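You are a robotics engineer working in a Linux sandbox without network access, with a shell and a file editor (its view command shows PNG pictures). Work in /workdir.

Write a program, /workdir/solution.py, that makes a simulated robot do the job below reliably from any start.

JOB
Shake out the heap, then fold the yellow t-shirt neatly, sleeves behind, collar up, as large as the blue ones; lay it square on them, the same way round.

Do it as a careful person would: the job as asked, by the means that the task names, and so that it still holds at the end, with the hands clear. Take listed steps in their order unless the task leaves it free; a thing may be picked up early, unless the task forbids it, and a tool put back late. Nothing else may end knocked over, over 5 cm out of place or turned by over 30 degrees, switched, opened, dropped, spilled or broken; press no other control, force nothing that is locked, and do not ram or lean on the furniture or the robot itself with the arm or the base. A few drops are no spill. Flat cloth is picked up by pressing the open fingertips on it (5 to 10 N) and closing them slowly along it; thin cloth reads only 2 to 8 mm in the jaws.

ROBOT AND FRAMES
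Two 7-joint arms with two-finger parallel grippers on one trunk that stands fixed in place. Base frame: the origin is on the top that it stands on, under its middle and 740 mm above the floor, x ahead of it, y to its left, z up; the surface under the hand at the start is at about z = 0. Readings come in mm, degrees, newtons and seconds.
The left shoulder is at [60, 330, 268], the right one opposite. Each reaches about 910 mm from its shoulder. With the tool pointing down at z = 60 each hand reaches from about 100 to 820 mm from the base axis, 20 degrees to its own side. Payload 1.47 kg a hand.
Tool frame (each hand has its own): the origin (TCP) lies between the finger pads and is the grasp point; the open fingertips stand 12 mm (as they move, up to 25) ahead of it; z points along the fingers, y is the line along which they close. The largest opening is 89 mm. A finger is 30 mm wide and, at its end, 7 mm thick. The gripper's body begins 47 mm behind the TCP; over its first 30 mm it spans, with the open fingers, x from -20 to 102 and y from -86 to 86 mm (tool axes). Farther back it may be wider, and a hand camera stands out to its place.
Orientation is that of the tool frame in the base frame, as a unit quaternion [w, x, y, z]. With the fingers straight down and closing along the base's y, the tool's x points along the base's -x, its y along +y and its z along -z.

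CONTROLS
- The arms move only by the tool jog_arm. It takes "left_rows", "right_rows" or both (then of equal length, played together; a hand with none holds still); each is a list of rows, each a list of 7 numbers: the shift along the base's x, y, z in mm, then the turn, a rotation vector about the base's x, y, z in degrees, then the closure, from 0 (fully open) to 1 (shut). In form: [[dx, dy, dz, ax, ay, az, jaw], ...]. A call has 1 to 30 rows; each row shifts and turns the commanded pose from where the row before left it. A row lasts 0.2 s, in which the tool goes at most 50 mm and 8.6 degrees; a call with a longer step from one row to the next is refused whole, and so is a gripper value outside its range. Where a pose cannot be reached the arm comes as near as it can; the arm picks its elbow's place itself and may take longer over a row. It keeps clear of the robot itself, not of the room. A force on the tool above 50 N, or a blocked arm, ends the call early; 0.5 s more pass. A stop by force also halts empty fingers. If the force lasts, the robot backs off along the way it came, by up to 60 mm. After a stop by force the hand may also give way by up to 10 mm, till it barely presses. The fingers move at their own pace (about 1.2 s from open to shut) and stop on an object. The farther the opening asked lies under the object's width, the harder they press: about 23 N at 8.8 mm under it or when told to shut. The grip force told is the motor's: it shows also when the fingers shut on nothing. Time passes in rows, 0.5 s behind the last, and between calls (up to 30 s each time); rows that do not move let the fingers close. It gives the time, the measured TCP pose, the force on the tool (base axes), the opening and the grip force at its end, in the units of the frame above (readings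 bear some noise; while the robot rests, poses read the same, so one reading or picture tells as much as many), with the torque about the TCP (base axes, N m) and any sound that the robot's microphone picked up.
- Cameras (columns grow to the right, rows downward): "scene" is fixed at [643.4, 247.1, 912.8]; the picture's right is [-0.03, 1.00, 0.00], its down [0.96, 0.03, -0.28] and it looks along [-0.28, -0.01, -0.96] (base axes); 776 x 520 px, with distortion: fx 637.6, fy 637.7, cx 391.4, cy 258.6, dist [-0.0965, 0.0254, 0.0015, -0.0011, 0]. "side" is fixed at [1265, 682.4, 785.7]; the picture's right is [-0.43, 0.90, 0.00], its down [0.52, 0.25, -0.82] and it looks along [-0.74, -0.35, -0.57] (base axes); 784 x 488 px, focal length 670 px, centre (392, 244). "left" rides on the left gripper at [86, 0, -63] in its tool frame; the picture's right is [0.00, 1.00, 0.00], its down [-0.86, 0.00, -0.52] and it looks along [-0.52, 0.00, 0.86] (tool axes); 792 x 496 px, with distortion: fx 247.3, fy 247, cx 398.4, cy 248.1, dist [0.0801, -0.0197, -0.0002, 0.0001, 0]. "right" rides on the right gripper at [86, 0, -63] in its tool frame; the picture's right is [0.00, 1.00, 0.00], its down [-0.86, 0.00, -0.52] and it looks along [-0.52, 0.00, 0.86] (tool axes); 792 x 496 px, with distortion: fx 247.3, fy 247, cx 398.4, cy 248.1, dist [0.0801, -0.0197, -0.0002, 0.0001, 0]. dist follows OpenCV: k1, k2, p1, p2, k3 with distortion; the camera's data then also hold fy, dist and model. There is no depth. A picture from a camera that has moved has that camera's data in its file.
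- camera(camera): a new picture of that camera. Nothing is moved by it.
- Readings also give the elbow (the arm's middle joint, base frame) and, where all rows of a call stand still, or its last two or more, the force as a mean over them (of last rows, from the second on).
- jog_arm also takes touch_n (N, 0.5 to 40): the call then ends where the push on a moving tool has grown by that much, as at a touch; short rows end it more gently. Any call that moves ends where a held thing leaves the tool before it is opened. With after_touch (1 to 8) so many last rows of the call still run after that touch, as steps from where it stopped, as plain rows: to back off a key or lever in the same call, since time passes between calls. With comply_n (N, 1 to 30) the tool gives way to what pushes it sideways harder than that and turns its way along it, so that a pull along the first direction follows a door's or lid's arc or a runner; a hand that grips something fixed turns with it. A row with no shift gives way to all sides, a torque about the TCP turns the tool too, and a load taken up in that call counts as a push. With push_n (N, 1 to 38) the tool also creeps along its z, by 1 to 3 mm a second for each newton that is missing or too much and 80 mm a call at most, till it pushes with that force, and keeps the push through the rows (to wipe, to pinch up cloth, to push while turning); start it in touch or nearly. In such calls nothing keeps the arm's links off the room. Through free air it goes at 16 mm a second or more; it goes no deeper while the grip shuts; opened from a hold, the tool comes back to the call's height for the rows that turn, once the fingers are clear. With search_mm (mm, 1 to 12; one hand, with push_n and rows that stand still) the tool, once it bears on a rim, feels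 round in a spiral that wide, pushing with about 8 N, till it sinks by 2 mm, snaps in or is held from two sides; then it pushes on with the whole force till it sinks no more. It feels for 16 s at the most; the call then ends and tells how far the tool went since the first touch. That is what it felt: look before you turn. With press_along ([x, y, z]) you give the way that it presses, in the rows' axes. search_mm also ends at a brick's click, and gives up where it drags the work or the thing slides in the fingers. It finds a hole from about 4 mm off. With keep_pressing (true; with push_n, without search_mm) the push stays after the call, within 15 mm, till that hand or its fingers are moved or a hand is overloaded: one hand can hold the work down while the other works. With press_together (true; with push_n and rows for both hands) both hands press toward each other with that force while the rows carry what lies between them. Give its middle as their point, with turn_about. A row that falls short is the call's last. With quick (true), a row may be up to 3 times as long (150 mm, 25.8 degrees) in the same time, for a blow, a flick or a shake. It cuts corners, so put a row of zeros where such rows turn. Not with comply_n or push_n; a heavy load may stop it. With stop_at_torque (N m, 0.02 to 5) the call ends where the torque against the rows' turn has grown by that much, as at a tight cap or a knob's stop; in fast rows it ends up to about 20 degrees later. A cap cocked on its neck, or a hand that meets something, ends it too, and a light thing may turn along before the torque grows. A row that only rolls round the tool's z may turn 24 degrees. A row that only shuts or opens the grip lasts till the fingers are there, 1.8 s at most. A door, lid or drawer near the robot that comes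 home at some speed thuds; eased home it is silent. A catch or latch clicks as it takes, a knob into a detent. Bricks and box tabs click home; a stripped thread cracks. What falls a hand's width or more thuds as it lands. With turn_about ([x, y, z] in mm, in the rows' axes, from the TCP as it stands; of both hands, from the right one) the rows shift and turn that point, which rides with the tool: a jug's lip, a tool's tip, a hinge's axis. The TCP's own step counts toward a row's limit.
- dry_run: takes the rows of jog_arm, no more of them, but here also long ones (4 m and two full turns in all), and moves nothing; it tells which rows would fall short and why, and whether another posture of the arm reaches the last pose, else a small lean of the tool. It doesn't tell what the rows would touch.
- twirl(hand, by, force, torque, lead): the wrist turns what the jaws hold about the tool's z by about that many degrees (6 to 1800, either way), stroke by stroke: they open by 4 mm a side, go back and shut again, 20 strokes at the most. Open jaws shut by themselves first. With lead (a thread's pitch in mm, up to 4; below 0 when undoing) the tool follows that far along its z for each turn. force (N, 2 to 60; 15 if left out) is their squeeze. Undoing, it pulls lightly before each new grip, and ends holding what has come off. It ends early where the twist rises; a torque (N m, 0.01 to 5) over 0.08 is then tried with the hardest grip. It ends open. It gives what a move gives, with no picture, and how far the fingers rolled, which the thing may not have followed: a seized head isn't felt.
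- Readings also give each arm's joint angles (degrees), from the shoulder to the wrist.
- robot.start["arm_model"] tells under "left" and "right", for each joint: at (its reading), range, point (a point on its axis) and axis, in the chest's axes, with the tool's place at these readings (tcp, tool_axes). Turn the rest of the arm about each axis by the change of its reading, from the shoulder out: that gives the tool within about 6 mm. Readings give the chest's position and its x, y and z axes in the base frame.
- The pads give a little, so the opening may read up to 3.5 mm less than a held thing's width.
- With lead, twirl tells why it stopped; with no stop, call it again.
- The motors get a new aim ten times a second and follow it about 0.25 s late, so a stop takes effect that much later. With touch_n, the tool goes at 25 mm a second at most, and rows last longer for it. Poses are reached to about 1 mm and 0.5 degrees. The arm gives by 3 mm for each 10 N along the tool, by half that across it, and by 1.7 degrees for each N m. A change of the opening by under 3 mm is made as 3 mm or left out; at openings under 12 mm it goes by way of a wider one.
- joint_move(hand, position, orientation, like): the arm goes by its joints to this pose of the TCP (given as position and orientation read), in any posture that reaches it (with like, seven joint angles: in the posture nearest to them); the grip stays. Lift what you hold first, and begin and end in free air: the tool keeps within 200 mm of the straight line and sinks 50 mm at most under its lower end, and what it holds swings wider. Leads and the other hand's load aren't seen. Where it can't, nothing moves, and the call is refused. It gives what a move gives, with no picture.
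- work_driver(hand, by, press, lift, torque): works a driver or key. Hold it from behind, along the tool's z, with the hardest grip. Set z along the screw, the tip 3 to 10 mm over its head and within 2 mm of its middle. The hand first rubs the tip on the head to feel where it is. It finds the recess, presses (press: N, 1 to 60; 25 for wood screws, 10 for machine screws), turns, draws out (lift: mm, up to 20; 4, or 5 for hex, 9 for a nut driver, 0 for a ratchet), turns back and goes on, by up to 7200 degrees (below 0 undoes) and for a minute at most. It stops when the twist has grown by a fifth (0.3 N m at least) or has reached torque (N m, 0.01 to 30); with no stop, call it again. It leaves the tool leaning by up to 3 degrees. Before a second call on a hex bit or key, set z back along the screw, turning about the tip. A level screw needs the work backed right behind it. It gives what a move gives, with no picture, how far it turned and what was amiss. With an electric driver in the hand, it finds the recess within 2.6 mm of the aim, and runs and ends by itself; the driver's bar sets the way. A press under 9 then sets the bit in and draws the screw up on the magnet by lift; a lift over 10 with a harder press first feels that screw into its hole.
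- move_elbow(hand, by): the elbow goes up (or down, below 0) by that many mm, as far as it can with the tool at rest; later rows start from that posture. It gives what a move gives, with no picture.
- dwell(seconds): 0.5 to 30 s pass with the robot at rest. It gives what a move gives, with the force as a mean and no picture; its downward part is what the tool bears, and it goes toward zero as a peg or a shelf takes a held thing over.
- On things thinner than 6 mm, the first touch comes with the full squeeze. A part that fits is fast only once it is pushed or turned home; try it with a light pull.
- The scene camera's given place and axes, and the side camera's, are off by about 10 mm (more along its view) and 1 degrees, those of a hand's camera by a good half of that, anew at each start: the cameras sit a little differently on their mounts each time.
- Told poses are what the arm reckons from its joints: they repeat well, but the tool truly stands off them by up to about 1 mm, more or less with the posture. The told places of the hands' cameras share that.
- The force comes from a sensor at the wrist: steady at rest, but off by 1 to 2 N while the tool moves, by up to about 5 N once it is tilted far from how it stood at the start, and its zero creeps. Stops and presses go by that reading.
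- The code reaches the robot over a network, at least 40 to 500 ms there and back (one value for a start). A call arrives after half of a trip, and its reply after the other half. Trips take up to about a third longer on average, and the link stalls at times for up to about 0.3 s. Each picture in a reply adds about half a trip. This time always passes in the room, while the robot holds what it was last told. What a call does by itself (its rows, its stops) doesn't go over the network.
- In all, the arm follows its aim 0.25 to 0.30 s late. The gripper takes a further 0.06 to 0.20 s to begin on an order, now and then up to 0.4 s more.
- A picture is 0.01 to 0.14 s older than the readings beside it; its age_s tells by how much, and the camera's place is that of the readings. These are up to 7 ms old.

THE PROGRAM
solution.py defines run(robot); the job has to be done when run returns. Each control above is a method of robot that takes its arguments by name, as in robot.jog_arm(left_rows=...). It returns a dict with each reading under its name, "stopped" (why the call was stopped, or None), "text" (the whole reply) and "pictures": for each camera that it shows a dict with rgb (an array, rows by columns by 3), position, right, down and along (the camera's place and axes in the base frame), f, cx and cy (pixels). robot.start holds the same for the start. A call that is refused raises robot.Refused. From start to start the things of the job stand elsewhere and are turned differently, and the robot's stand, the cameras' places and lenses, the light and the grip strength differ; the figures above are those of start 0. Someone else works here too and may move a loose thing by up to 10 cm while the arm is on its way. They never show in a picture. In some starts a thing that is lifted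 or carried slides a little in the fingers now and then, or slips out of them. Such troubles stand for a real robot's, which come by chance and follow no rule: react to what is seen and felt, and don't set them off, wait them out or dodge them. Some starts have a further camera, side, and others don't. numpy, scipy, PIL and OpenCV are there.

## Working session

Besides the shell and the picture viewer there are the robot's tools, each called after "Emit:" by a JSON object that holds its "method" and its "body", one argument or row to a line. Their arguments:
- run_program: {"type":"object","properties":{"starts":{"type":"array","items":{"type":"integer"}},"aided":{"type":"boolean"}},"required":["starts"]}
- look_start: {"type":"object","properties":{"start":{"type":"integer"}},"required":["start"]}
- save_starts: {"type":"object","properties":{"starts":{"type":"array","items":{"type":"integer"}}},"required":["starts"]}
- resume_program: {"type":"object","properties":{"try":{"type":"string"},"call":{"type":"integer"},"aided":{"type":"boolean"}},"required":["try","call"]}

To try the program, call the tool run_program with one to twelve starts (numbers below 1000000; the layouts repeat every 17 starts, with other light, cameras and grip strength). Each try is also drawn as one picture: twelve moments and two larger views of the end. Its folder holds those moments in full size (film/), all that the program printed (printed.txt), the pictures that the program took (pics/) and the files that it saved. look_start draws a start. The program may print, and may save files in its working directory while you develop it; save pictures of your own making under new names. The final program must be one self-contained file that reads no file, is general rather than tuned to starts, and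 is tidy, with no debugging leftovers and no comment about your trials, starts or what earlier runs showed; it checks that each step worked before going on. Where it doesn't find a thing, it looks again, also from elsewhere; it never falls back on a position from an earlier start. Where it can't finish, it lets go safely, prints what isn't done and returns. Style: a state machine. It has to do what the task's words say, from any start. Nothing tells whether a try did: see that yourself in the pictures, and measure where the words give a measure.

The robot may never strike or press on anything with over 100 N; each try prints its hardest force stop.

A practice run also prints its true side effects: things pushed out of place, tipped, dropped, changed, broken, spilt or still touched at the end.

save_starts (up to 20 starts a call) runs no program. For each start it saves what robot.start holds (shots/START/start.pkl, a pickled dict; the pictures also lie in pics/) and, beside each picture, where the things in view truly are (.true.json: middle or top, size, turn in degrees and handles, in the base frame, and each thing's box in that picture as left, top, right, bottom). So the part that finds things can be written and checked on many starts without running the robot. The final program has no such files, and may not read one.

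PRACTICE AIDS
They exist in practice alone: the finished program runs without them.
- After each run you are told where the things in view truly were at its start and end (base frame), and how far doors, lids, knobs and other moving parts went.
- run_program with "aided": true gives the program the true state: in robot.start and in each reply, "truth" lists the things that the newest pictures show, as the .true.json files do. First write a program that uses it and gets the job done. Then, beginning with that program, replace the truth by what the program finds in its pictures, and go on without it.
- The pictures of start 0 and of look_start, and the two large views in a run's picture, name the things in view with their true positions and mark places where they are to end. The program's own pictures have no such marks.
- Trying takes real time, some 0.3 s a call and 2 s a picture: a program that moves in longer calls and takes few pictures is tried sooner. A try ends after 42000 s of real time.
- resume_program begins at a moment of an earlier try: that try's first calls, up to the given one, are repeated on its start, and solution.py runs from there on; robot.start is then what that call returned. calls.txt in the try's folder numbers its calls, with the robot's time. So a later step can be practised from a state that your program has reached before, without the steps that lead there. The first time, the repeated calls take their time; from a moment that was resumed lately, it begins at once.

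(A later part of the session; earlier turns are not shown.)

View /tmp/m.jpg

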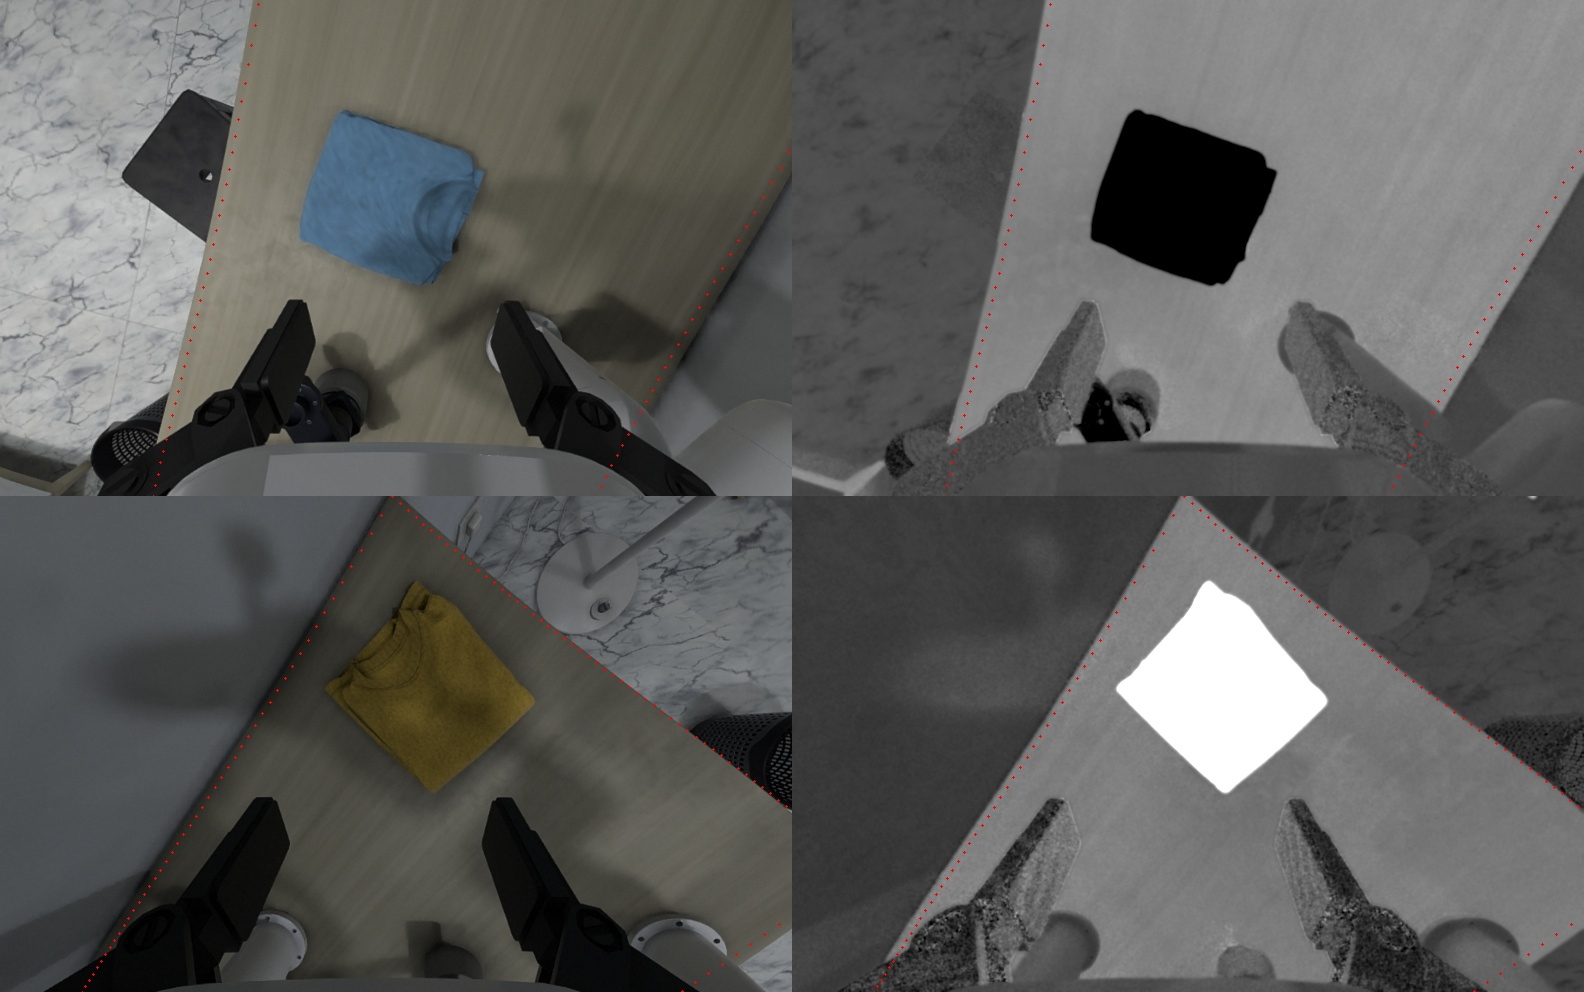

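```bash
cd /workdir; export OPENBLAS_NUM_THREADS=1; python - <<'E'
import sys; sys.path.insert(0,'/workdir/dev')
from ed import edit
edit('src/b_arm.py',("TABLE_LENGTH, TABLE_DEPTH, TABLE_RIM = 1430.0, 810.0, 8.0      # the outline runs this far outside the table's edges","TABLE_LENGTH, TABLE_DEPTH = 1446.0, 816.0"),("30.0, 15.0","30.0, 20.0"))
edit('src/d_sight.py',("corners(-TABLE_RIM)","corners()"),("(Room(*pose).on_table(self.found) - TABLE_RIM) / self.errors","Room(*pose).on_table(self.found) / self.errors"))
s=open('/tmp/edges.py').read().replace("-TABLE_RIM",""); open('/tmp/edges.py','w').write(s)
E
python /tmp/edges.py 019_start0 019_start2 019_start3 019_start5 019_start8 019_start9; python - <<'E'
import sys; sys.path.insert(0,'/workdir/dev')
from lib import *
for i in range(17):
    s=start(i); r=find_room([View(p) for c,p in s['pictures'].items() if c!='side'],[a.base for a in arms_of(s).values()]); print(i,r.table.angle,round(r.end),round(r.wall),end=' | ')
E
```

```text
019_start0 [  46. 1021.  423.] 31:45.4,1013,439 31:45.4,1013,439 38:45.4,1013,437 46:45.2,1015,438 50:45.2,1016,438 51:45.2,1016,438 51:45.2,1016,438 54:45.1,1018,440 0.05s
   edge 0 [2] 41.0
   edge 1 [ 2  3  2  1  2 -1  0  0  1  0 -1 -2 -1  0 -1  0 -1 -2 -3] 6.0
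   edge 2 [ 0  1 -1  2  2  1 -2 -2 -1 -3 -2  2  3  1  2  2  5  5  6  4  5] 9.0
   edge 3 [-1 -2 -1 -4 -5 -4 -5 -4 -3 -2 -1 -4 -1] 13.0
019_start2 [-44. 625. 537.] 29:-44.7,620,539 29:-44.7,620,539 66:-44.9,616,541 73:-44.9,617,540 78:-44.9,617,540 79:-44.9,618,541 80:-44.8,618,542 80:-44.8,617,542 0.05s
   edge 0 [-3 -5 -4 -4 -5 -7 -6 -8 -8 -7 -7 -8 -8 -9 -9 -8 -8 -9] 10.0
   edge 1 [-1 -3 -2 -1  2 -1 -4 -4 -3 -6 -3 -4 -4  3  2 23  2 -3  0 -1] 9.0
   edge 2 [-2 -1  1  2  0  0  1 -1  0  0 -1 -1 -2 -2 -3 -3 -4  0 -2 -5 -1] 5.0
   edge 3 [-1  0 -1 -2 -2 -1 -2 -1 -2  0  1  0  1 -2 -1 -3 -4 -5 -4 -7 -7] 10.0
019_start3 [-46. 523. 549.] 30:-45.1,515,548 30:-45.1,515,549 54:-44.8,517,547 60:-44.9,517,546 66:-45.0,518,546 67:-45.0,518,545 71:-45.0,519,544 72:-45.0,519,545 0.03s
   edge 0 [3 4 4 3 4 4 3 3 4 4 3 2 4 3 3] 12.0
   edge 1 [ 4  3  4  3  1  0 -1  0 -1 -2 -3  0 -7 -4 -5 -6  1  0  1] 10.0
   edge 2 [-2 -1  0  2  1  1  0 -1  1  0  0 -1 -1  0 -1  3  2  2  3  2  2] 6.0
   edge 3 [-1  0 -1  0  1  0 -1  0 -1  0 -1 -4 -3 -4  2  3  2] 9.0
019_start5 [-43. 541. 525.] 26:-43.5,524,531 26:-43.5,524,531 36:-44.6,520,538 37:-44.6,520,538 43:-44.5,521,539 50:-44.5,520,541 53:-44.5,520,543 55:-44.4,521,541 0.03s
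   edge 0 [15 14] 24.0
   edge 1 [ 7  6  6  5  3  2  1 -2 -2 -3 -1 -4 -4 -1 -1 -2 -6 -8] 12.0
   edge 2 [ -3 -14   1   4   3  -5   4   1   2   3   1   0   1   0   1   0   0  -1   0  -1  -2] 7.0
   edge 3 [ -4   0   1   1  -4  -4  -5  -7 -10  -6   3   6   6   5] 11.0
019_start8 [  46. 1027.  429.] 31:45.6,1018,438 31:45.6,1018,438 39:45.3,1017,441 47:45.3,1020,440 47:45.1,1022,443 50:45.0,1022,444 53:44.8,1020,444 54:44.8,1020,444 0.03s
   edge 0 [-8] 10000.0
   edge 1 [-4 -5  2  4 -1  0 -1 -1  2  1  0  0 -1  0  0 -3 -2] 6.0
   edge 2 [-1  0  1 -1  0  1  0  0  1  2  2 -3  4  5 -3 -2 -1 -3 -2 -1 -2] 8.0
   edge 3 [-2 -1 -1  0 -1  0  0 -1  0  0  1  0  1  3 -8] 10.0
019_start9 [-46. 715. 555.] 25:-45.3,720,553 25:-45.3,720,553 34:-45.0,720,549 35:-44.6,720,545 45:-44.8,720,543 53:-44.8,719,542 54:-44.8,719,542 79:-44.9,718,543 0.03s
   edge 0 [-8 -6 -9 -6 -6 -7 -6 -6 -5 -4 -4 -3 -3 -2 -1 -1  0 -1  1  0] 14.0
   edge 1 [-3 -4 -4  8 -1 -2 -1 -2 -3 -3  0 -3 -4 -5 -1 -3 -2 -1  0] 7.0
   edge 2 [-3 -4 -2 -3 -4 -2 -3 -2  4  3  2  2  1  0  0 -1  1  0 -1 -1 -2] 6.0
   edge 3 [  0  -5   0   1  -4  -4   1   0   1  -8   5   6  -8  -9 -12 -13 -12 -11 -13] 10.0
0 46.0 1017 432 | 1 46.0 1041 432 | 2 -44.0 627 534 | 3 -46.0 525 552 | 4 -45.0 531 570 | 5 -43.0 543 522 | 6 -44.0 621 546 | 7 -44.0 627 534 | 8 46.0 1023 438 | 9 -46.0 717 558 | 10 -45.0 621 540 | 11 46.0 1041 438 | 12 -43.0 537 534 | 13 -45.0 525 558 | 14 135.0 309 432 | 15 44.0 429 432 | 16 -45.0 531 552 | 
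```

```bash
cd /workdir; export OPENBLAS_NUM_THREADS=1; python - <<'E'
import sys,re; sys.path.insert(0,'/workdir/dev')
from ed import edit
s=open('dev/lib.py').read()
s=s.replace('(45,1032,430)','(45,1019,442)').replace('(-45,530,545)','(-45,519,543)').replace('(-45,622,545)','(-45,618,542)').replace('(-45,718,555)','(-45,718,543)').replace('(135,290,425)','(135,310,440)').replace('(45,430,418)','(45,420,440)')
open('dev/lib.py','w').write(s)
edit('src/f_plans.py',
("FLAP_ROLL = 4.0         # a fold comes out this much beyond the line that the cloth is mirrored about","FLAP_CREEP = 3.0        # a side's fold comes out this much inside the line that the cloth is mirrored about"),
("2 * (line - FLAP_ROLL)","2 * (line + FLAP_CREEP)"),
("CREASE_ROLL = 15.0 ","CREASE_ROLL = 30.0 "),
("Box(frame.at((0, crease - self.size[1] / 2 + 10))","Box(frame.at((0, crease - self.size[1] / 2 + 18))"),
("DRAG = 35.0","DRAG = 25.0"))
edit('src/i_job.py',
('''        """Go to the course's grips, correct so many of its keys by a look from there, and pinch the cloth."""''',
'''        """Go to the course's grips, correct so many of its keys by a look from there, and pinch the cloth.
        The other keys only follow the change in the span between the hands."""'''),
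('''        for hand, grip in course.grips.items():
            course.places[hand][:keys] += self.eyes.aim(hand, grip, self.outline, height)
''','''        shifts = {hand: self.eyes.aim(hand, grip, self.outline, height) for hand, grip in course.grips.items()}
        course.correct(shifts, keys)
'''))
edit('src/b_arm.py',
('''    def track(self, hand, numbers):''','''    def widen(self, change, first=0):
        """Move the hands' keys from the first on apart by so much."""
        line = unit((self.places["left"] - self.places["right"]) * [1, 1, 0])
        line[:first] = 0
        self.places = {hand: self.places[hand] + side * change / 2 * line for hand, side in zip(HANDS, (1, -1))}

    def correct(self, shifts, keys):
        """Shift so many of each hand's keys. The later ones only follow the change of the span."""
        if len(shifts) == 2:
            self.widen((shifts["left"] - shifts["right"]) @ unit(self.places["left"][1] - self.places["right"][1]), keys)
        for hand, shift in shifts.items():
            self.places[hand][:keys] += shift

    def track(self, hand, numbers):'''))
edit('src/i_job.py',('''
        The other keys only follow the change in the span between the hands."""''','"""'))
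edit('src/e_moves.py',
('''        planned, settled = dict(course.places), course.settled
        for hand in HANDS:
            course.places[hand] = planned[hand] + unit(planned[other(hand)] - planned[hand]) * short / 2
''','''        planned, settled = course.places, course.settled
        course.widen(-short)
'''))
edit('src/g_eyes.py',
('''COLLAR_CONTRAST = 0.06''','''SKEW = 2.0                          # a blue shirt's sides run this much askew of its middle line
COLLAR_CONTRAST = 0.06'''),
("facings = [box.facing(box.angle + turn) for turn in (0, 90, 180, 270)]","facings = [Box(box.origin, box.angle + SKEW, box.size, box.height).facing(box.angle + turn) for turn in (0, 90, 180, 270)]"))
E
for s in 0 2 3 5 8 9; do echo "== $s"; grep -h -E "SEE|HOLD|FACE|TROUBLE|PINCH|STRETCH" runs/019_start$s/printed.txt | awk '/FOLDS/{exit} {print}' | sed -E 's/strain.*//; s/\[[^]]*\] \(/(/' | cut -c1-150 | tr '\n' ' ' | sed 's/  SEE/\nSEE/g; s/  */ /g' | cut -c1-330 | head -11; echo; done
```

```text
== 0

SEE 1 area 33252 open 0 flat 0 face 0 [] None TRUE open 0.18 top 129.0 cross 8 clock 110 HOLD one sure 0.06 spot [314, 546] 312 side 1 keep 0 lift 1 PINCH l w7.2 z12 0s 
SEE 2 area 58864 open 0 flat 0 face 0 [] None TRUE open 0.33 top 50.0 cross -9 clock 680 HOLD one sure 0.92 spot [294, 524] 312 side 1 keep 0 lift 1 PINCH l w6.1 z3 0s 
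SEE 3 area 65828 open 0 flat 0 face 0 [] None TRUE open 0.37 top 53.0 cross 3 clock 1050 HOLD HS sure 0.65 spot [317, 419] 336 side -1 keep 0 lift 1 PINCH l w3.2 z6 r w8.8 z5 0s STRETCH span 490 0s 
SEE 4 area 88896 open 0 flat 0 face 0 [] None TRUE open 0.49 top 32.0 cross 39 clock 1752 HOLD HH sure 0.83 spot [274, 418] 348 side -1 keep 0 lift 1 PINCH l w4.8 z3 r w5.1 z4 0s STRETCH span 339 0s 
SEE 5 area 114068 open 0 flat 0 face 0 [] None TRUE open 0.63 top 36.0 cross -62 clock 2391 HOLD SS sure 0.68 spot [295, 439] 336 side -1 keep 0 lift 1 PINCH l w4.5 z3 r w4.5 z4 0s STRETCH span 479 0s 
SEE 6 area 128656 open 0 flat 0 face 0 ([589, 295], 154) TRUE open 0.7 top 30.0 cross 64 clock 2969 HOLD HH sure 0.98 spot [274, 418] 348 side -1 keep 0 lift 1 PINCH l w3.5 z3 r w4.5 z2 0s STRETCH span 296 0s FACE contrast 0.093 [ 8. -6.] cross -116 call 147 frame [261.1 424.1] -10.2 
SEE 7 area 168812 open 1 flat 1 face -1 ([261, 424], 350) TRUE open 0.93 top 25.0 cross -116 clock 3491 HOLD swap sure 1.00 spot [426, 230] 36 side -1 keep 1 lift 1 PINCH l w3.2 z4 r w4.0 z1 0s STRETCH span 301 0s 
SEE 8 area 105744 open 0 flat 0 face 0 [] None TRUE open 0.57 top 48.0 cross -66 clock 3993 HOLD HH sure 1.00 spot [274, 418] 336 side -1 keep -1 lift 0.87 PINCH l w4.5 z3 r w2.9 z3 0s STRETCH span 310 0s FACE contrast 0.026 [-6. 0.] cross 135 call 199 frame [267. 438.1] 334.6 
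SEE 9 area 176128 open 1 flat 1 face 1 ([267, 438], 335) TRUE open 0.96 top 27.0 cross 135 clock 4593 PINCH l w2.9 z7 r w3.2 z2 0s PINCH l w2.9 z5 0s PINCH l w4.5 z4 0s PINCH l w5.1 z6 0s PINCH l w3.5 z6 r w3.2 z8 0s PINCH l w1.9 z11 r w3.5 z8 0s TROUBLE Trouble('the jaws have not caught the cloth') PINCH l w3.2 z12 r w3.5 z12 0

== 2

SEE 1 area 32540 open 0 flat 0 face 0 [] None TRUE open 0.18 top 131.0 cross 8 clock 147 HOLD one sure 0.04 spot [640, -122] 180 side 1 keep 0 lift 1 PINCH r w5.0 z6 0s 
SEE 2 area 65004 open 0 flat 0 face 0 [] None TRUE open 0.36 top 43.0 cross -35 clock 711 HOLD HH sure 0.40 spot [296, 127] 276 side -1 keep 0 lift 1 PINCH l w4.0 z6 r w7.3 z6 0s STRETCH span 215 0s 
SEE 3 area 106356 open 0 flat 0 face 0 [] None TRUE open 0.57 top 39.0 cross 83 clock 1235 HOLD HS sure 0.47 spot [277, 20] 312 side -1 keep 0 lift 1 PINCH l w5.3 z8 r w2.6 z10 0s STRETCH span 326 1s FACE contrast 0.025 [ 0. 24.] cross 125 call 90 frame [ 225.3 -222.1] 31.5 
SEE 4 area 156200 open 1 flat 0 face 1 ([225, -222], 32) TRUE open 0.86 top 32.0 cross 125 clock 1875 HOLD HH sure 1.00 spot [296, 127] 276 side -1 keep -1 lift 1 PINCH l w3.6 z2 r w3.3 z3 0s STRETCH span 320 0s FACE contrast 0.024 [-24. 20.] cross 134 call 115 frame [301.7 141.7] 275.8 
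SEE 5 area 156004 open 1 flat 0 face 1 ([302, 142], 276) TRUE open 0.84 top 39.0 cross 134 clock 2371 HOLD HH sure 1.00 straight spot [596, -38] 216 side 1 keep 1 lift 1 PINCH l w4.0 z4 r w4.3 z5 0s FACE contrast 0.005 [ 24. -10.] cross 133 call 140 frame [612.6 -22.3] 215.8 
SEE 6 area 160416 open 1 flat 0 face 1 ([613, -22], 216) TRUE open 0.86 top 38.0 cross 133 clock 2714 HOLD AA sure 0.61 spot [531, 67] 228 side 1 keep 0 lift 1 PINCH l w5.0 z5 r w2.6 z9 0s STRETCH span 303 0s 
SEE 7 area 155084 open 0 flat 0 face 0 ([252, -238], 48) TRUE open 0.83 top 37.0 cross -112 clock 3182 HOLD AS sure 0.75 spot [510, 46] 228 side 1 keep 0 lift 1 PINCH l w24.1 z4 r w3.6 z4 0s STRETCH span 355 0s 
SEE 8 area 159044 open 0 flat 0 face 0 ([227, -231], 41) TRUE open 0.83 top 30.0 cross -125 clock 3665 HOLD HS sure 0.89 spot [531, 25] 228 side 1 keep 0 lift 1 PINCH l w3.6 z4 r w4.0 z4 0s STRETCH span 491 0s 
SEE 9 area 119236 open 0 flat 0 face 0 [] None TRUE open 0.65 top 26.0 cross -33 clock 4234 HOLD SS sure 0.90 spot [531, 25] 228 side 1 keep 0 lift 1 PINCH l w3.6 z5 r w4.0 z3 0s STRETCH span 482 0s 
SEE 10 area 131048 open 0 flat 0 face 0 ([317, -240], 51) TRUE open 0.71 top 29.0 cross -73 clock 4721 HOLD HH sure 0.98 spot [575, -17] 216 side 1 keep 0 lift 1 PINCH l w3.6 z3 r w5.3 z4 0s STRETCH span 304 0s FACE contrast 0.038 [-24. 22.] cross 129 call 247 frame [586.1 -7.7] 218.1 TROUBLE Trouble('the left hand did not get w

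== 3

SEE 1 area 32500 open 0 flat 0 face 0 [] None TRUE open 0.18 top 129.0 cross 8 clock 140 HOLD one sure 0.03 spot [616, -21] 192 side 1 keep 0 lift 1 PINCH r w8.0 z5 0s 
SEE 2 area 46476 open 0 flat 0 face 0 [] None TRUE open 0.26 top 65.0 cross 4 clock 746 HOLD one sure 0.28 spot [616, -21] 192 side 1 keep 0 lift 1 PINCH r w6.1 z10 0s 
SEE 3 area 65400 open 0 flat 0 face 0 [] None TRUE open 0.37 top 53.0 cross 42 clock 1055 HOLD one sure 0.39 spot [616, -21] 192 side 1 keep 0 lift 1 PINCH r w4.8 z5 0s 
SEE 4 area 68968 open 0 flat 0 face 0 [] None TRUE open 0.38 top 38.0 cross -5 clock 1480 HOLD HS sure 0.25 spot [470, 130] 240 side 1 keep 0 lift 1 PINCH l w6.5 z6 r w3.6 z7 0s STRETCH span 439 0s 
SEE 5 area 72124 open 0 flat 0 face 0 [] None TRUE open 0.4 top 40.0 cross 7 clock 2039 HOLD one sure 0.59 spot [428, 131] 252 side 1 keep 0 lift 1 PINCH r w6.5 z4 0s 
SEE 6 area 80208 open 0 flat 0 face 0 [] None TRUE open 0.44 top 42.0 cross 29 clock 2482 HOLD AA sure 0.13 spot [512, 87] 228 side 1 keep 0 lift 1 PINCH l w26.4 z6 r w3.2 z7 0s STRETCH span 226 0s FACE contrast 0.005 [-2. 4.] cross 151 call 150 frame [ 215.2 -238.4] 49.9 
SEE 7 area 159220 open 1 flat 0 face 1 ([215, -238], 50) TRUE open 0.86 top 33.0 cross 151 clock 3002 HOLD swap sure 1.00 straight spot [342, 48] 252 side 1 keep -1 lift 1 PINCH l w2.9 z2 r w2.9 z6 0s 
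SEE 8 area 107972 open 0 flat 0 face 0 [] None TRUE open 0.59 top 48.0 cross -66 clock 3380 HOLD HH sure 1.00 spot [554, 44] 216 side 1 keep 1 lift 1 PINCH l w4.0 z2 r w3.6 z3 0s STRETCH span 322 0s FACE contrast 0.040 [2. 8.] cross 152 call 196 frame [555. 52.5] 214.3 
SEE 9 area 173952 open 1 flat 1 face 1 ([555, 53], 214) TRUE open 0.95 top 21.0 cross 152 clock 3934 PINCH l w2.5 z3 r w4.8 z8 0s PINCH l w3.2 z4 r w4.4 z7 0s PINCH l w3.2 z4 r w3.6 z12 0s PINCH l w4.4 z14 r w5.5 z9 0s TROUBLE Trouble('there is no free way for the arms') PINCH l w7.2 z46 0s 

== 5

SEE 1 area 33672 open 0 flat 0 face 0 [] None TRUE open 0.18 top 129.0 cross 8 clock 99 HOLD one sure 0.05 spot [613, -18] 192 side 1 keep 0 lift 1 PINCH r w3.6 z8 0s 
SEE 2 area 62924 open 0 flat 0 face 0 [] None TRUE open 0.35 top 44.0 cross -35 clock 611 HOLD one sure 0.46 spot [613, -18] 192 side 1 keep 0 lift 1 PINCH r w6.0 z10 0s 
SEE 3 area 75808 open 0 flat 0 face 0 [] None TRUE open 0.42 top 38.0 cross 38 clock 917 HOLD HS sure 0.65 spot [461, 83] 240 side 1 keep 0 lift 1 PINCH l w4.8 z3 r w4.4 z9 0s STRETCH span 493 0s 
SEE 4 area 131792 open 0 flat 0 face 0 ([366, 253], 280) TRUE open 0.72 top 35.0 cross -23 clock 1451 HOLD AA sure 0.95 spot [526, 64] 228 side 1 keep 0 lift 1 PINCH l w3.2 z3 r w7.7 z5 0s STRETCH span 273 0s FACE contrast 0.013 [-10. -20.] cross 140 call 99 frame [ 238.5 -245.3] 47.0 
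SEE 5 area 162532 open 1 flat 0 face 1 ([239, -245], 47) TRUE open 0.87 top 29.0 cross 140 clock 1948 HOLD swap sure 1.00 spot [357, 15] 252 side 1 keep -1 lift 1 PINCH l w3.2 z3 r w3.6 z5 0s STRETCH span 316 0s 
SEE 6 area 111720 open 0 flat 0 face 0 [] None TRUE open 0.6 top 49.0 cross -56 clock 2447 HOLD HH sure 1.00 straight spot [548, 43] 216 side 1 keep 1 lift 1 PINCH l w3.2 z7 r w2.4 z2 0s STRETCH span 320 0s FACE contrast 0.029 [-22. 12.] cross 140 call 159 frame [562. 42.2] 215.6 
SEE 7 area 163412 open 1 flat 1 face 1 ([562, 42], 216) TRUE open 0.88 top 24.0 cross 140 clock 3020 PINCH l w3.6 z6 r w3.6 z5 0s PINCH l w2.4 z4 r w4.1 z5 0s PINCH l w4.1 z12 r w3.6 z11 0s PINCH l w7.1 z12 r w7.1 z9 0s TROUBLE Trouble('the shirt does not lie as it was seen') TROUBLE Trouble('the shirt does not lie as it was see

== 8

SEE 1 area 33228 open 0 flat 0 face 0 [] None TRUE open 0.18 top 130.0 cross 8 clock 108 HOLD one sure 0.12 spot [404, 259] 48 side 1 keep 0 lift 1 PINCH l w6.2 z7 0s 
SEE 2 area 48064 open 0 flat 0 face 0 [] None TRUE open 0.27 top 51.0 cross 1 clock 920 HOLD SS sure 0.29 spot [316, 469] 336 side -1 keep 0 lift 1 PINCH l w5.1 z4 r w7.4 z10 0s STRETCH span 437 0s 
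SEE 3 area 98732 open 0 flat 0 face 0 [] None TRUE open 0.54 top 47.0 cross 112 clock 1469 HOLD HS sure 0.90 spot [357, 513] 336 side -1 keep 0 lift 1 PINCH l w3.9 z6 r w5.5 z4 0s STRETCH span 353 0s 
SEE 4 area 155484 open 0 flat 0 face 0 ([566, 683], 259) TRUE open 0.85 top 38.0 cross -115 clock 2090 HOLD HS sure 0.93 spot [357, 513] 336 side -1 keep 0 lift 1 PINCH l w3.9 z4 r w4.7 z8 0s STRETCH span 374 0s FACE contrast 0.084 [-8. -4.] cross -151 call 100 frame [567.8 670.6] 260.6 
SEE 5 area 164912 open 1 flat 1 face -1 ([568, 671], 261) TRUE open 0.9 top 27.0 cross -151 clock 2560 HOLD HS sure 0.90 spot [357, 513] 336 side -1 keep 0 lift 1 PINCH l w5.9 z2 r w5.9 z5 0s STRETCH span 358 0s FACE contrast 0.085 [-2. 6.] cross -150 call 124 frame [568.7 662.3] 261.2 
SEE 6 area 171484 open 1 flat 1 face -1 ([569, 662], 261) TRUE open 0.93 top 24.0 cross -150 clock 3068 HOLD AA sure 0.87 spot [316, 469] 336 side -1 keep 0 lift 1 PINCH l w5.1 z9 r w4.3 z8 0s STRETCH span 264 0s FACE contrast 0.094 [6. 4.] cross -136 call 147 frame [701.3 320.3] 160.0 
SEE 7 area 154740 open 1 flat 1 face -1 ([701, 320], 160) TRUE open 0.82 top 37.0 cross -136 clock 3637 HOLD HH sure 1.00 spot [399, 556] 312 side -1 keep -1 lift 1 PINCH l w3.5 z5 r w3.1 z5 0s STRETCH span 314 0s FACE contrast 0.008 [0. 2.] cross 136 call 183 frame [391.1 567.8] 311.3 
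SEE 8 area 172032 open 1 flat 1 face 1 ([391, 568], 311) TRUE open 0.93 top 28.0 cross 136 clock 4127 

== 9

SEE 1 area 32768 open 0 flat 0 face 0 [] None TRUE open 0.17 top 129.0 cross 8 clock 183 HOLD one sure 0.08 spot [482, 41] 252 side 1 keep 0 lift 1 PINCH r w5.3 z7 0s 
SEE 2 area 62904 open 0 flat 0 face 0 [] None TRUE open 0.36 top 39.0 cross -33 clock 696 HOLD HH sure 0.25 spot [607, -88] 204 side 1 keep 0 lift 1 PINCH l w5.5 z6 r w5.3 z4 0s STRETCH span 230 0s 
SEE 3 area 76260 open 0 flat 0 face 0 [] None TRUE open 0.43 top 55.0 cross -41 clock 1197 HOLD HS sure 0.75 spot [178, -335] 24 side -1 keep 0 lift 1 PINCH l w4.4 z12 r w3.5 z11 0s STRETCH span 491 0s 
SEE 4 area 112160 open 0 flat 0 face 0 [] None TRUE open 0.63 top 38.0 cross -40 clock 1974 HOLD AA sure 0.77 spot [566, -3] 216 side 1 keep 0 lift 1 PINCH l w3.5 z2 r w3.5 z5 0s STRETCH span 250 0s FACE contrast 0.046 [ 2. 24.] cross 139 call 112 frame [ 229.7 -250.3] 35.2 
SEE 5 area 156960 open 1 flat 0 face 1 ([230, -250], 35) TRUE open 0.85 top 34.0 cross 139 clock 2478 HOLD swap sure 1.00 straight spot [354, 43] 252 side 1 keep -1 lift 1 PINCH l w2.9 z1 r w2.4 z7 0s 
SEE 6 area 110108 open 0 flat 0 face 0 [] None TRUE open 0.59 top 44.0 cross -49 clock 2887 HOLD HH sure 1.00 straight spot [607, -88] 204 side 1 keep 1 lift 1 PINCH l w3.5 z4 r w2.9 z2 0s STRETCH span 322 0s FACE contrast 0.024 [ 16. -20.] cross 133 call 161 frame [608.2 -74.4] 201.3 
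SEE 7 area 159112 open 1 flat 1 face 1 ([608, -74], 201) TRUE open 0.86 top 38.0 cross 133 clock 3502 PINCH l w4.0 z3 r w3.5 z2 0s PINCH l w3.3 z9 r w3.5 z8 0s PINCH r w4.0 z2 0s PINCH l w3.3 z5 r w3.5 z12 0s PINCH l w5.3 z10 r w2.9 z3 0s TROUBLE Trouble('the left hand did not get where it was sent') 
```

```bash
cd /workdir; cat dev/lab2.py; tail -22 runs/019_start8/printed.txt | cut -c1-200; grep -h -E "TROUBLE|FAILED|Not done" runs/019_start*/printed.txt | cut -c1-150 | sort | uniq -c
```

```text
"""resume experiments on the transfer: the next file in /workdir/q is run"""
import sys,os; sys.path.insert(0,'/workdir/dev')
import lib,traceback,hooks,b1
from lib import *
from aid import Logged
class Wrap:
    def __init__(s,robot,n):
        s.r=robot; s.Refused=robot.Refused; s.start={**start(n),**{k:v for k,v in robot.start.items() if k!='pictures'}}
    def __getattr__(s,name): return getattr(s.r,name)
class Lab(b1.B1):
    def __init__(s,robot,n,x,y,a):
        r=Logged(Wrap(robot,n)); r.t=r.start.get('time',0); super().__init__(r); f=f'/workdir/data/pile_{n}.pkl'
        if os.path.exists(f): s.eyes.first_sight=pickle.load(open(f,'rb')); s.room.pile=s.eyes.first_sight[0]
        else: s.eyes.find_pile(); pickle.dump(s.eyes.first_sight,open(f,'wb'))
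        p=s.room.pile; print('  PILE',p.origin,round(p.angle,1),p.size,r.blue)
        s.size=p.size+ROUNDING; s.folder,s.carrier=Folder(s.handler,s.size),Carrier(s.handler,s.size)
        s.packet=Box([x,y,0],a,s.size); s.expected=ring(s.packet.origin,190); s.handlings=12; s.planned_for=p; s.spread=None; s.folds={}
    def plan_ahead(s): pass
    def start_over(s,reason):
        if 'not neat' in str(reason): return super().start_over(reason)
        raise Unfinished(str(reason))
    def go(s,state=State.CHECK_PACKET,most=7):
        for _ in range(most):
            print(state.value,flush=True)
            if state is State.DONE: break
            state=s.step(state)
        s.body.look(s.cam); return state
def run(robot):
    for f in sorted(glob.glob('/workdir/q/*.py')):
        g=f.replace('/q/','/q/done/')
        try: os.rename(f,g)
        except OSError: continue
        print('EXPERIMENT',os.path.basename(f),time.strftime('%H:%M:%S'))
        env=dict(globals()); env['robot']=robot
        try: exec(open(g).read(),env)
        except Exception: traceback.print_exc(file=sys.stdout)
        print('END',time.strftime('%H:%M:%S')); return
171 joint_move left  | think 0.0 real 4/4070 t 380.1(+1.5)  l[353, 427, 359] w88.9 f2 r[282, 442, 144] w88.9 f1 dq 1
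172 joint_move right  | think 0.0 real 5/4075 t 381.6(+1.5)  l[353, 427, 358] w88.9 f1 r[391, 366, 177] w88.9 f1 dq 0
173 joint_move right  | think 0.0 real 6/4081 t 383.8(+2.2)  l[353, 427, 358] w88.9 f1 r[446, 305, 410] w88.9 f1 dq 5
174 camera right  | think 0.0 real 2/4083 t 383.8(+0.0) 
175 camera left  | think 0.0 real 2/4086 t 383.8(+0.0) 
176 camera scene  | think 0.0 real 2/4088 t 383.8(+0.0) 
177 joint_move right  | think 0.8 real 15/4104 t 390.1(+6.3)  l[353, 427, 358] w88.9 f2 r[501, 253, 226] w88.9 f1 dq 0
178 joint_move left  | think 0.0 real 7/4111 t 392.5(+2.4)  l[428, 423, 191] w88.9 f1 r[501, 254, 226] w88.9 f1 dq 1
179 joint_move left  | think 0.0 real 5/4115 t 394.0(+1.5)  l[529, 506, 155] w88.9 f0 r[502, 253, 226] w88.9 f1 dq 1
180 joint_move left  | think 0.0 real 6/4122 t 396.3(+2.3)  l[660, 316, 207] w88.9 f1 r[502, 253, 226] w88.9 f1 dq 2
181 camera left  | think 0.0 real 2/4124 t 396.3(+0.0) 
182 camera right  | think 0.0 real 2/4126 t 396.3(+0.0) 
183 camera scene  | think 0.0 real 2/4129 t 396.3(+0.0) 
  FACE contrast 0.008 [0. 2.] cross 136 call 183 frame [391.1 567.8] 311.3
184 joint_move right  | think 0.0 real 15/4143 t 402.6(+6.3)  l[661, 317, 207] w88.9 f1 r[272, 48, 267] w88.9 f1 dq 0
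185 joint_move left  | think 0.0 real 5/4149 t 404.4(+1.8)  l[397, 178, 256] w88.9 f2 r[272, 48, 267] w88.9 f1 dq 2
186 camera right  | think 0.0 real 2/4151 t 404.4(+0.0) 
187 camera left  | think 0.0 real 2/4153 t 404.4(+0.0) 
188 camera scene  | think 0.0 real 2/4156 t 404.4(+0.0) 
  SEE 8 area 172032 open 1 flat 1 face 1 [ 0.7  0.8  0.9  0.1 -0.1] ([391, 568], 311) TRUE open 0.93 top 28.0 cross 136 clock 4127
  REHEARSE FAILED the arms cannot bring the folded shirt to the pile from there 23s
Not done: the yellow shirt does not lie folded on the pile. Stopped while seeing how the yellow shirt lies: the arms cannot bring the folded shirt to the pile from there.
     60   AIM FAILED the shirt does not lie as it was seen 0s
      1   REHEARSE FAILED the arms cannot bring the folded shirt to the pile from there 13s
      2   REHEARSE FAILED the arms cannot bring the folded shirt to the pile from there 14s
      1   REHEARSE FAILED the arms cannot bring the folded shirt to the pile from there 15s
      1   REHEARSE FAILED the arms cannot bring the folded shirt to the pile from there 18s
      1   REHEARSE FAILED the arms cannot bring the folded shirt to the pile from there 21s
      1   REHEARSE FAILED the arms cannot bring the folded shirt to the pile from there 22s
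      2   REHEARSE FAILED the arms cannot bring the folded shirt to the pile from there 23s
      1   REHEARSE FAILED the arms cannot bring the folded shirt to the pile from there 34s
      1   REHEARSE FAILED the arms cannot bring the folded shirt to the pile from there 8s
      2   REHEARSE FAILED the arms cannot fold the shirt in half where it lies 3s
      1   REHEARSE FAILED the arms cannot fold the shirt in half where it lies 4s
      1   TROUBLE 'the folded shirt is not neat: size'
      1   TROUBLE Trouble("the left arm was stopped: stopped (left hand): the arm was blocked (arm near the robot's body); the commanded pose is now the measu
      1   TROUBLE Trouble('the jaws have not caught the cloth')
      6   TROUBLE Trouble('the left hand did not get where it was sent')
      1   TROUBLE Trouble('the move was stopped: stopped in row 1 (left hand): the arm was blocked (forearm on something outside); the commanded pose is now t
     60   TROUBLE Trouble('the shirt does not lie as it was seen')
      1   TROUBLE Trouble('there is no free way for the arms')
      2 Not done: the yellow shirt does not lie folded on the pile. Stopped while bringing the folded shirt onto the pile: the arms cannot bring the folded sh
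      1 Not done: the yellow shirt does not lie folded on the pile. Stopped while bringing the folded shirt onto the pile: too many steps have failed.
      1 Not done: the yellow shirt does not lie folded on the pile. Stopped while seeing how the yellow shirt lies: the arms cannot bring the folded shirt to 
      1 Not done: the yellow shirt does not lie folded on the pile. Stopped while shaking the shirt out: time cap.
```

```bash
cd /workdir; export OPENBLAS_NUM_THREADS=1; cat > dev/leant.py <<'E'
"""where arms leant on something, and the least model gaps of each run"""
import sys; sys.path.insert(0,'/workdir/dev')
from lib import *
for d in sorted(glob.glob('/workdir/runs/%s_start*'%sys.argv[1])):
    n=int(d.split('start')[1])%17; s=start(n); arms=arms_of(s); room=Room(*ROOMS[n]); least=[]
    for i,(name,a,rep) in enumerate(recs(d+'/log.pkl')):
        if not isinstance(rep,dict) or 'left_joint angles' not in rep: continue
        c={h:arms[h].spheres(np.radians(rep[h+'_joint angles'])[None])[0] for h in HANDS}
        for h in HANDS:
            g=room.gaps(c[h]); k=g[4:].argmin()+4; least.append((g[k],i,h,k,(c[h][k]@room.axes.T-[room.end,room.wall,0]).round()))
        lines=[l for l in rep['text'].split('\n') if 'leant' in l]
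        if lines or 'blocked' in (rep['stopped'] or ''): print(d[-12:],i,name,lines,(rep['stopped'] or '')[:90],least[-2:],'between',sphere_gaps(c['left'],RADII,c['right'],RADII).min().round())
    print(d[-12:],'least',[(round(x[0]),*x[1:4]) for x in sorted(least,key=by_cost)[:4]],[l for l in rep['text'].split('\n') if 'hardest' in l])
E
python dev/leant.py 019 | sed 's/np.float64//g; s/np.int64//g' | cut -c1-420
```

```text
s/019_start0 least [(26, 243, 'left', (13)), (27, 111, 'left', (13)), (29, 136, 'left', (11)), (30, 164, 'left', (11))] []
s/019_start2 least [(8, 206, 'right', (24)), (10, 329, 'left', (9)), (10, 328, 'right', (19)), (10, 329, 'right', (19))] []
s/019_start3 least [(-13, 114, 'left', (11)), (1, 200, 'left', (11)), (4, 99, 'left', (11)), (5, 282, 'left', (24))] []
s/019_start5 948 jog_arm ['the left forearm leant on something, up to 145 N'] stopped in row 1 (left hand): the arm was blocked (forearm on something outside); the comm [((-25.440579761899528), 948, 'left', (11), array([-837.,  -43.,  437.])), ((36.291546843339475), 948, 'right', (25), array([-624., -647.,  360.]))] between 284.0
s/019_start5 949 joint_move ['the left forearm leant on something, up to 22 N'] stopped (left hand): the arm was blocked (arm near the robot's body); the commanded pose i [((-22.751687137296415), 949, 'left', (11), array([-838.,  -45.,  440.])), ((36.291546843339475), 949, 'right', (25), array([-624., -647.,  360.]))] between 284.0
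s/019_start5 least [(-25, 948, 'left', (11)), (-23, 949, 'left', (11)), (-13, 941, 'left', (11)), (-12, 943, 'left', (11))] []
s/019_start8 least [(12, 147, 'left', (19)), (20, 169, 'left', (17)), (23, 164, 'left', (11)), (28, 71, 'left', (26))] []
s/019_start9 least [(-13, 256, 'left', (15)), (-12, 257, 'left', (15)), (-12, 258, 'left', (15)), (-11, 254, 'left', (15))] []
```

```bash
cd /workdir; grep -n -B16 -A3 "forearm on something" runs/019_start5/printed.txt | cut -c1-200 | head -40; sed -n 104,122p src/e_moves.py
```

```text
1454-  LENIENT the folded shirt is not neat: sticking out
1455-  PACKET at [-26.9  76.7] turn 14.7 size [260.1 207.8] want [201.3 225.2] misfit 98 {'size': 3.09, 'sticking out': 3.2, 'corners': 1.67, 'collar': 1.34} own [-172.3  218.4] 32.2 pile [-237.4  169
1456-    TRUE {'centre': [-166.0, 194.0, 49.0], 'size': None, 'yaw': None, 'top_z': 83.0, 'neck': [-60.0, 219.0, 12.0], 'corners': [[-45.0, 139.0, 23.0], [-71.0, 308.0, 3.0], [-279.0, 263.0, 73.0], [-
1457-bringing the folded shirt onto the pile
1458-  TAKE 7 keys strain 0.4 cost 2 l[-308, 326, 10]>[-326, 301, 18] lean 7 r[-219, 88, 54]>[-307, 70, 62] lean 19
1459-REFUSED joint_move it found no way there; nothing moved
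1460-REFUSED joint_move it found no way there; nothing moved
1461-REFUSED joint_move it found no way there; nothing moved
1462-REFUSED joint_move it found no way there; nothing moved
1463-948 jog_arm 2  | think 0.0 real 2/8241 t 1651.7(+11.6)  l[165, 274, 159] w88.7 f0 r[-183, -8, 259] w88.7 f1
1464-  TROUBLE Trouble('the left hand did not get where it was sent')
1465-checking the folded shirt
1466-REFUSED joint_move it found no way there; nothing moved
1467-REFUSED joint_move it found no way there; nothing moved
1468-REFUSED joint_move it found no way there; nothing moved
1469-REFUSED joint_move it found no way there; nothing moved
1470:949 jog_arm 1  | think 0.0 real 3/8246 t 1653.5(+1.8) stopped in row 1 (left hand): the arm was blocked (forearm on something outside); the commanded pose is now the measured one l[162, 278, 156]
1471:  TROUBLE Trouble('the move was stopped: stopped in row 1 (left hand): the arm was blocked (forearm on something outside); the commanded pose is now the measured one')
1472-checking the folded shirt
1473-950 joint_move left  | think 0.0 real 3/8248 t 1654.4(+0.9) stopped (left hand): the arm was blocked (arm near the robot's body); the commanded pose is now the measured one l[163, 277, 161] w88.7
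1474-  TROUBLE Trouble("the left arm was stopped: stopped (left hand): the arm was blocked (arm near the robot's body); the commanded pose is now the measured one")
        self.planner, self.edges = Planner(body.arms, room), TableEdges(room)
        self.rng = self.planner.rng
        self.reach = {hand: Reach(self.planner, hand) for hand in HANDS}
        self.bases = {hand: arm.base for hand, arm in body.arms.items()}

    def free(self, points, over_edge=0.0, over_pile=0.0):
        """How far the points lie from the walls and the robot's feet, and from the table's edges and the pile,
        which they may overlap by so much."""
        gaps = [norm(points[..., :2] - post[:2]) - post[2] - 12 for post in self.planner.posts[:3]]
        return np.minimum.reduce(gaps + [self.room.from_walls(points), self.room.on_table(points) + over_edge,
                                         self.room.pile.outside(points) + over_pile])

    def footing(self, points):
        """How far the points lie from where the fingers find nothing level to press on."""
        return np.minimum(self.free(points, 0, 500), np.abs(self.room.pile.outside(points)))

    def pair_cost(self, left, right):
        """How hard it is for the two hands to go along these paths (..., stages, 3) without the arms meeting."""
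        cost = np.array(self.reach["left"].path_cost(left) + self.reach["right"].path_cost(right))
```

```bash
cd /workdir; export OPENBLAS_NUM_THREADS=1; cat dev/aid.py | head -50; grep -c REFUSED runs/019*/printed.txt runs/02*/printed.txt; grep -h REFUSED runs/019*/printed.txt | sort | uniq -c
```

```text
"""logging wrapper round the robot"""
import sys; sys.path.insert(0,'/workdir/dev')
from lib import *
class Logged:
    def __init__(s,robot):
        s.r=robot; s.start=robot.start; s.Refused=robot.Refused; s.t0=s.tl=time.time(); s.n=0; s.f=open('log.pkl','wb'); s.yellow=None; s.blue=''; s.t=0; s.note(robot.start)
        print('clock',time.strftime('%H:%M:%S'))
    def note(s,r):
        for t in r.get('truth') or []:
            if 'yellow' in t['name']: s.yellow=t
        blue=[t for t in r.get('truth') or [] if 'blue' in t['name']]
        if blue: t=max(blue,key=lambda t:t['centre'][2]); s.blue='BLUE %s %s'%(t['centre'],t['yaw']+90)
    def __getattr__(s,name):
        def f(**k):
            t=time.time(); think=t-s.tl
            try: r=getattr(s.r,name)(**k)
            except s.Refused as e: print('REFUSED',name,e,flush=True); s.tl=time.time(); raise
            if name=='dry_run': print('  DRY',r['text'][:400].replace('\n',' | '),flush=True); s.tl=time.time(); return r
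            s.n+=1; s.note(r); s.tl=time.time()
            pickle.dump((name,k,{a:b for a,b in r.items() if a!='pictures'}),s.f); s.f.flush()
            dt=(r.get('time') or s.t)-s.t; s.t+=dt; rows=k.get('left_rows') or k.get('right_rows') or []
            print(s.n,name,k.get('camera') or k.get('hand') or len(rows),'push'*('push_n' in k),'| think %.1f real %.0f/%.0f t %.1f(+%.1f)'%(think,s.tl-t,s.tl-s.t0,s.t,dt),r['stopped'] or '',
              *([f"{h[0]}{np.round(r[h+'_position']).astype(int).tolist()} w{r[h+'_width']:.1f} f{norm(np.array(r[h+'_force'])):.0f}" for h in HANDS] if 'left_position' in r else []),
              *(['dq %.0f'%np.abs(np.array(k['like'])-r[k['hand']+'_joint angles']).max()] if name=='joint_move' else []),flush=True)
            return r
        return f
def true_pile(truth):
    if not any('blue' in t['name'] for t in truth): return Pile([-300,200,0],heading(45),(330,330),41)
    t=max([t for t in truth if 'blue' in t['name']],key=lambda t:t['centre'][2])
    return Pile(t['centre'],heading(t['yaw']+90),t['size'][:2],41)
def chart_picture(chart,outline=None,marks=()):
    im=np.ascontiguousarray(chart.merged(lambda rgb:rgb,0)[...,::-1]); im=np.clip(im*(110/max(np.median(im[chart.source>=0]),1)),0,255).astype('u1')
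    if outline is not None: im[tuple(np.round(chart.index(outline.rim)).astype(int).T[::-1])]=(0,0,255)
    im=np.ascontiguousarray(im.transpose(1,0,2)[::-1,::-1]); n=len(im)-1
    for name,p in marks:
        i=chart.index(p); c=(int(n-i[1]),int(n-i[0])); cv2.circle(im,c,3,(255,0,0),-1); cv2.putText(im,name,(c[0]+4,c[1]-4),0,.45,(255,255,255),1)
    return im
runs/019_start0/printed.txt:0
runs/019_start2/printed.txt:15
runs/019_start3/printed.txt:0
runs/019_start5/printed.txt:128
runs/019_start8/printed.txt:0
runs/019_start9/printed.txt:2
runs/020_start3/printed.txt:2
runs/021_start3/printed.txt:0
runs/022_start3/printed.txt:5
    145 REFUSED joint_move it found no way there; nothing moved
```

```bash
cd /workdir; export OPENBLAS_NUM_THREADS=1; cat > /tmp/own.py <<'E'
import sys; sys.path.insert(0,'/workdir/dev')
from lib import *
acc=[];rows=[]
for d in sorted(glob.glob('/workdir/runs/019_start*')+glob.glob('/workdir/runs/02[012]_start*')+glob.glob('/workdir/runs/007_start*')):
    n=int(d.split('start')[1])%17; s=start(n); arms=arms_of(s); last=None; prev=None
    try: R=list(recs(d+'/log.pkl'))
    except Exception: continue
    for i,(name,a,rep) in enumerate(R):
        if 'left_joint angles' not in rep: continue
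        for h in HANDS:
            if last is None: break
            q=np.linspace(np.radians(last[h+'_joint angles']),np.radians(rep[h+'_joint angles']),9)
            if np.abs(q[0]-q[-1]).max()<0.02: continue
            c=arms[h].spheres(q); own=sphere_gaps(c[:,WRIST:],RADII[WRIST:],c[:,:SHOULDER+1],RADII[:SHOULDER+1])
            pole=np.min([segment_distance(c[-1],a_,b_)-r for a_,b_,r in POLE],0)-RADII
            k=own[-1].argmin(); j=(norm(c[-1,WRIST+k]-c[-1,:SHOULDER+1])-RADII[:SHOULDER+1]).argmin()
            if name=='joint_move': acc.append((own[-1].min(),own.min(),pole.min(),WRIST+k,j))
            elif own[-1].min()<45: rows.append((d[-10:],i,h,round(own[-1].min()),int(WRIST+k),int(j),len(a.get(h+'_rows',[]))))
        last=rep
acc=np.array(acc); print(len(acc)); print('end',acc[acc[:,0].argsort()][:25][:,[0,3,4]].T.round()); print('path',np.sort(acc[:,1])[:25].round()); print('pole',np.sort(acc[:,2])[:25].round())
print(rows[:60])
E
python /tmp/own.py
```

```text
2196
end [[15. 15. 17. 17. 18. 18. 18. 19. 19. 19. 20. 21. 22. 22. 22. 23. 23. 23. 23. 23. 23. 23. 24. 24. 24.]
 [24. 24. 23. 23. 24. 23. 26. 24. 23. 26. 26. 24. 17. 23. 24. 26. 26. 27. 23. 23. 24. 25. 24. 24. 24.]
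 [ 4.  4.  3.  4.  4.  4.  4.  4.  4.  4.  4.  3.  4.  4.  4.  4.  3.  4.  4.  4.  4.  4.  2.  4.  4.]]
path [10. 15. 15. 15. 15. 17. 17. 17. 18. 18. 18. 18. 18. 18. 18. 18. 19. 19. 19. 19. 19. 19. 19. 20. 20.]
pole [10. 22. 22. 24. 24. 24. 24. 25. 26. 27. 27. 28. 28. 28. 29. 29. 29. 29. 29. 29. 29. 30. 30. 30. 30.]
[('007_start0', 46, 'left', 36, 17, 4, 6), ('007_start0', 47, 'left', 33, 17, 4, 9), ('007_start0', 88, 'left', 26, 23, 2, 2), ('007_start0', 208, 'left', 17, 23, 4, 1), ('007_start0', 209, 'left', 19, 23, 3, 1), ('007_start0', 210, 'left', 18, 23, 2, 1), ('007_start0', 215, 'left', 39, 27, 3, 1), ('07_start14', 251, 'right', 33, 24, 2, 1), ('007_start2', 236, 'left', 35, 18, 4, 2), ('007_start2', 268, 'left', 33, 27, 3, 2), ('007_start9', 173, 'right', 44, 24, 2, 12), ('007_start9', 190, 'right', 44, 18, 4, 9), ('019_start2', 251, 'left', 29, 26, 2, 2), ('019_start2', 271, 'left', 28, 24, 2, 1), ('019_start5', 65, 'left', 45, 25, 4, 7), ('019_start5', 316, 'left', 25, 23, 2, 2), ('019_start5', 339, 'left', 39, 23, 4, 2), ('019_start5', 403, 'left', 26, 23, 3, 1), ('019_start5', 414, 'left', 34, 17, 2, 2), ('019_start5', 563, 'left', 30, 23, 4, 1), ('019_start5', 564, 'left', 33, 23, 3, 1), ('019_start5', 579, 'left', 20, 23, 3, 1), ('019_start5', 626, 'left', 28, 17, 3, 2), ('019_start5', 643, 'left', 39, 24, 2, 1), ('019_start5', 674, 'left', 41, 27, 1, 2), ('019_start5', 737, 'left', 27, 24, 2, 2), ('019_start5', 764, 'left', 37, 23, 4, 1), ('019_start5', 848, 'left', 25, 23, 2, 2), ('019_start5', 924, 'left', 10, 24, 4, 1), ('019_start5', 941, 'left', 29, 23, 2, 1), ('019_start5', 948, 'left', 24, 23, 2, 1), ('019_start5', 972, 'left', 26, 23, 4, 1), ('019_start5', 1001, 'left', 24, 23, 4, 1), ('019_start5', 1096, 'left', 21, 24, 2, 1), ('019_start5', 1154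, 'left', 38, 23, 3, 1), ('019_start5', 1206, 'left', 37, 26, 4, 2), ('019_start9', 254, 'right', 20, 25, 4, 30), ('019_start9', 255, 'right', 39, 25, 4, 19), ('019_start9', 256, 'right', 25, 17, 4, 7), ('019_start9', 257, 'right', 35, 17, 4, 3), ('022_start3', 15, 'left', 22, 23, 4, 1)]
```

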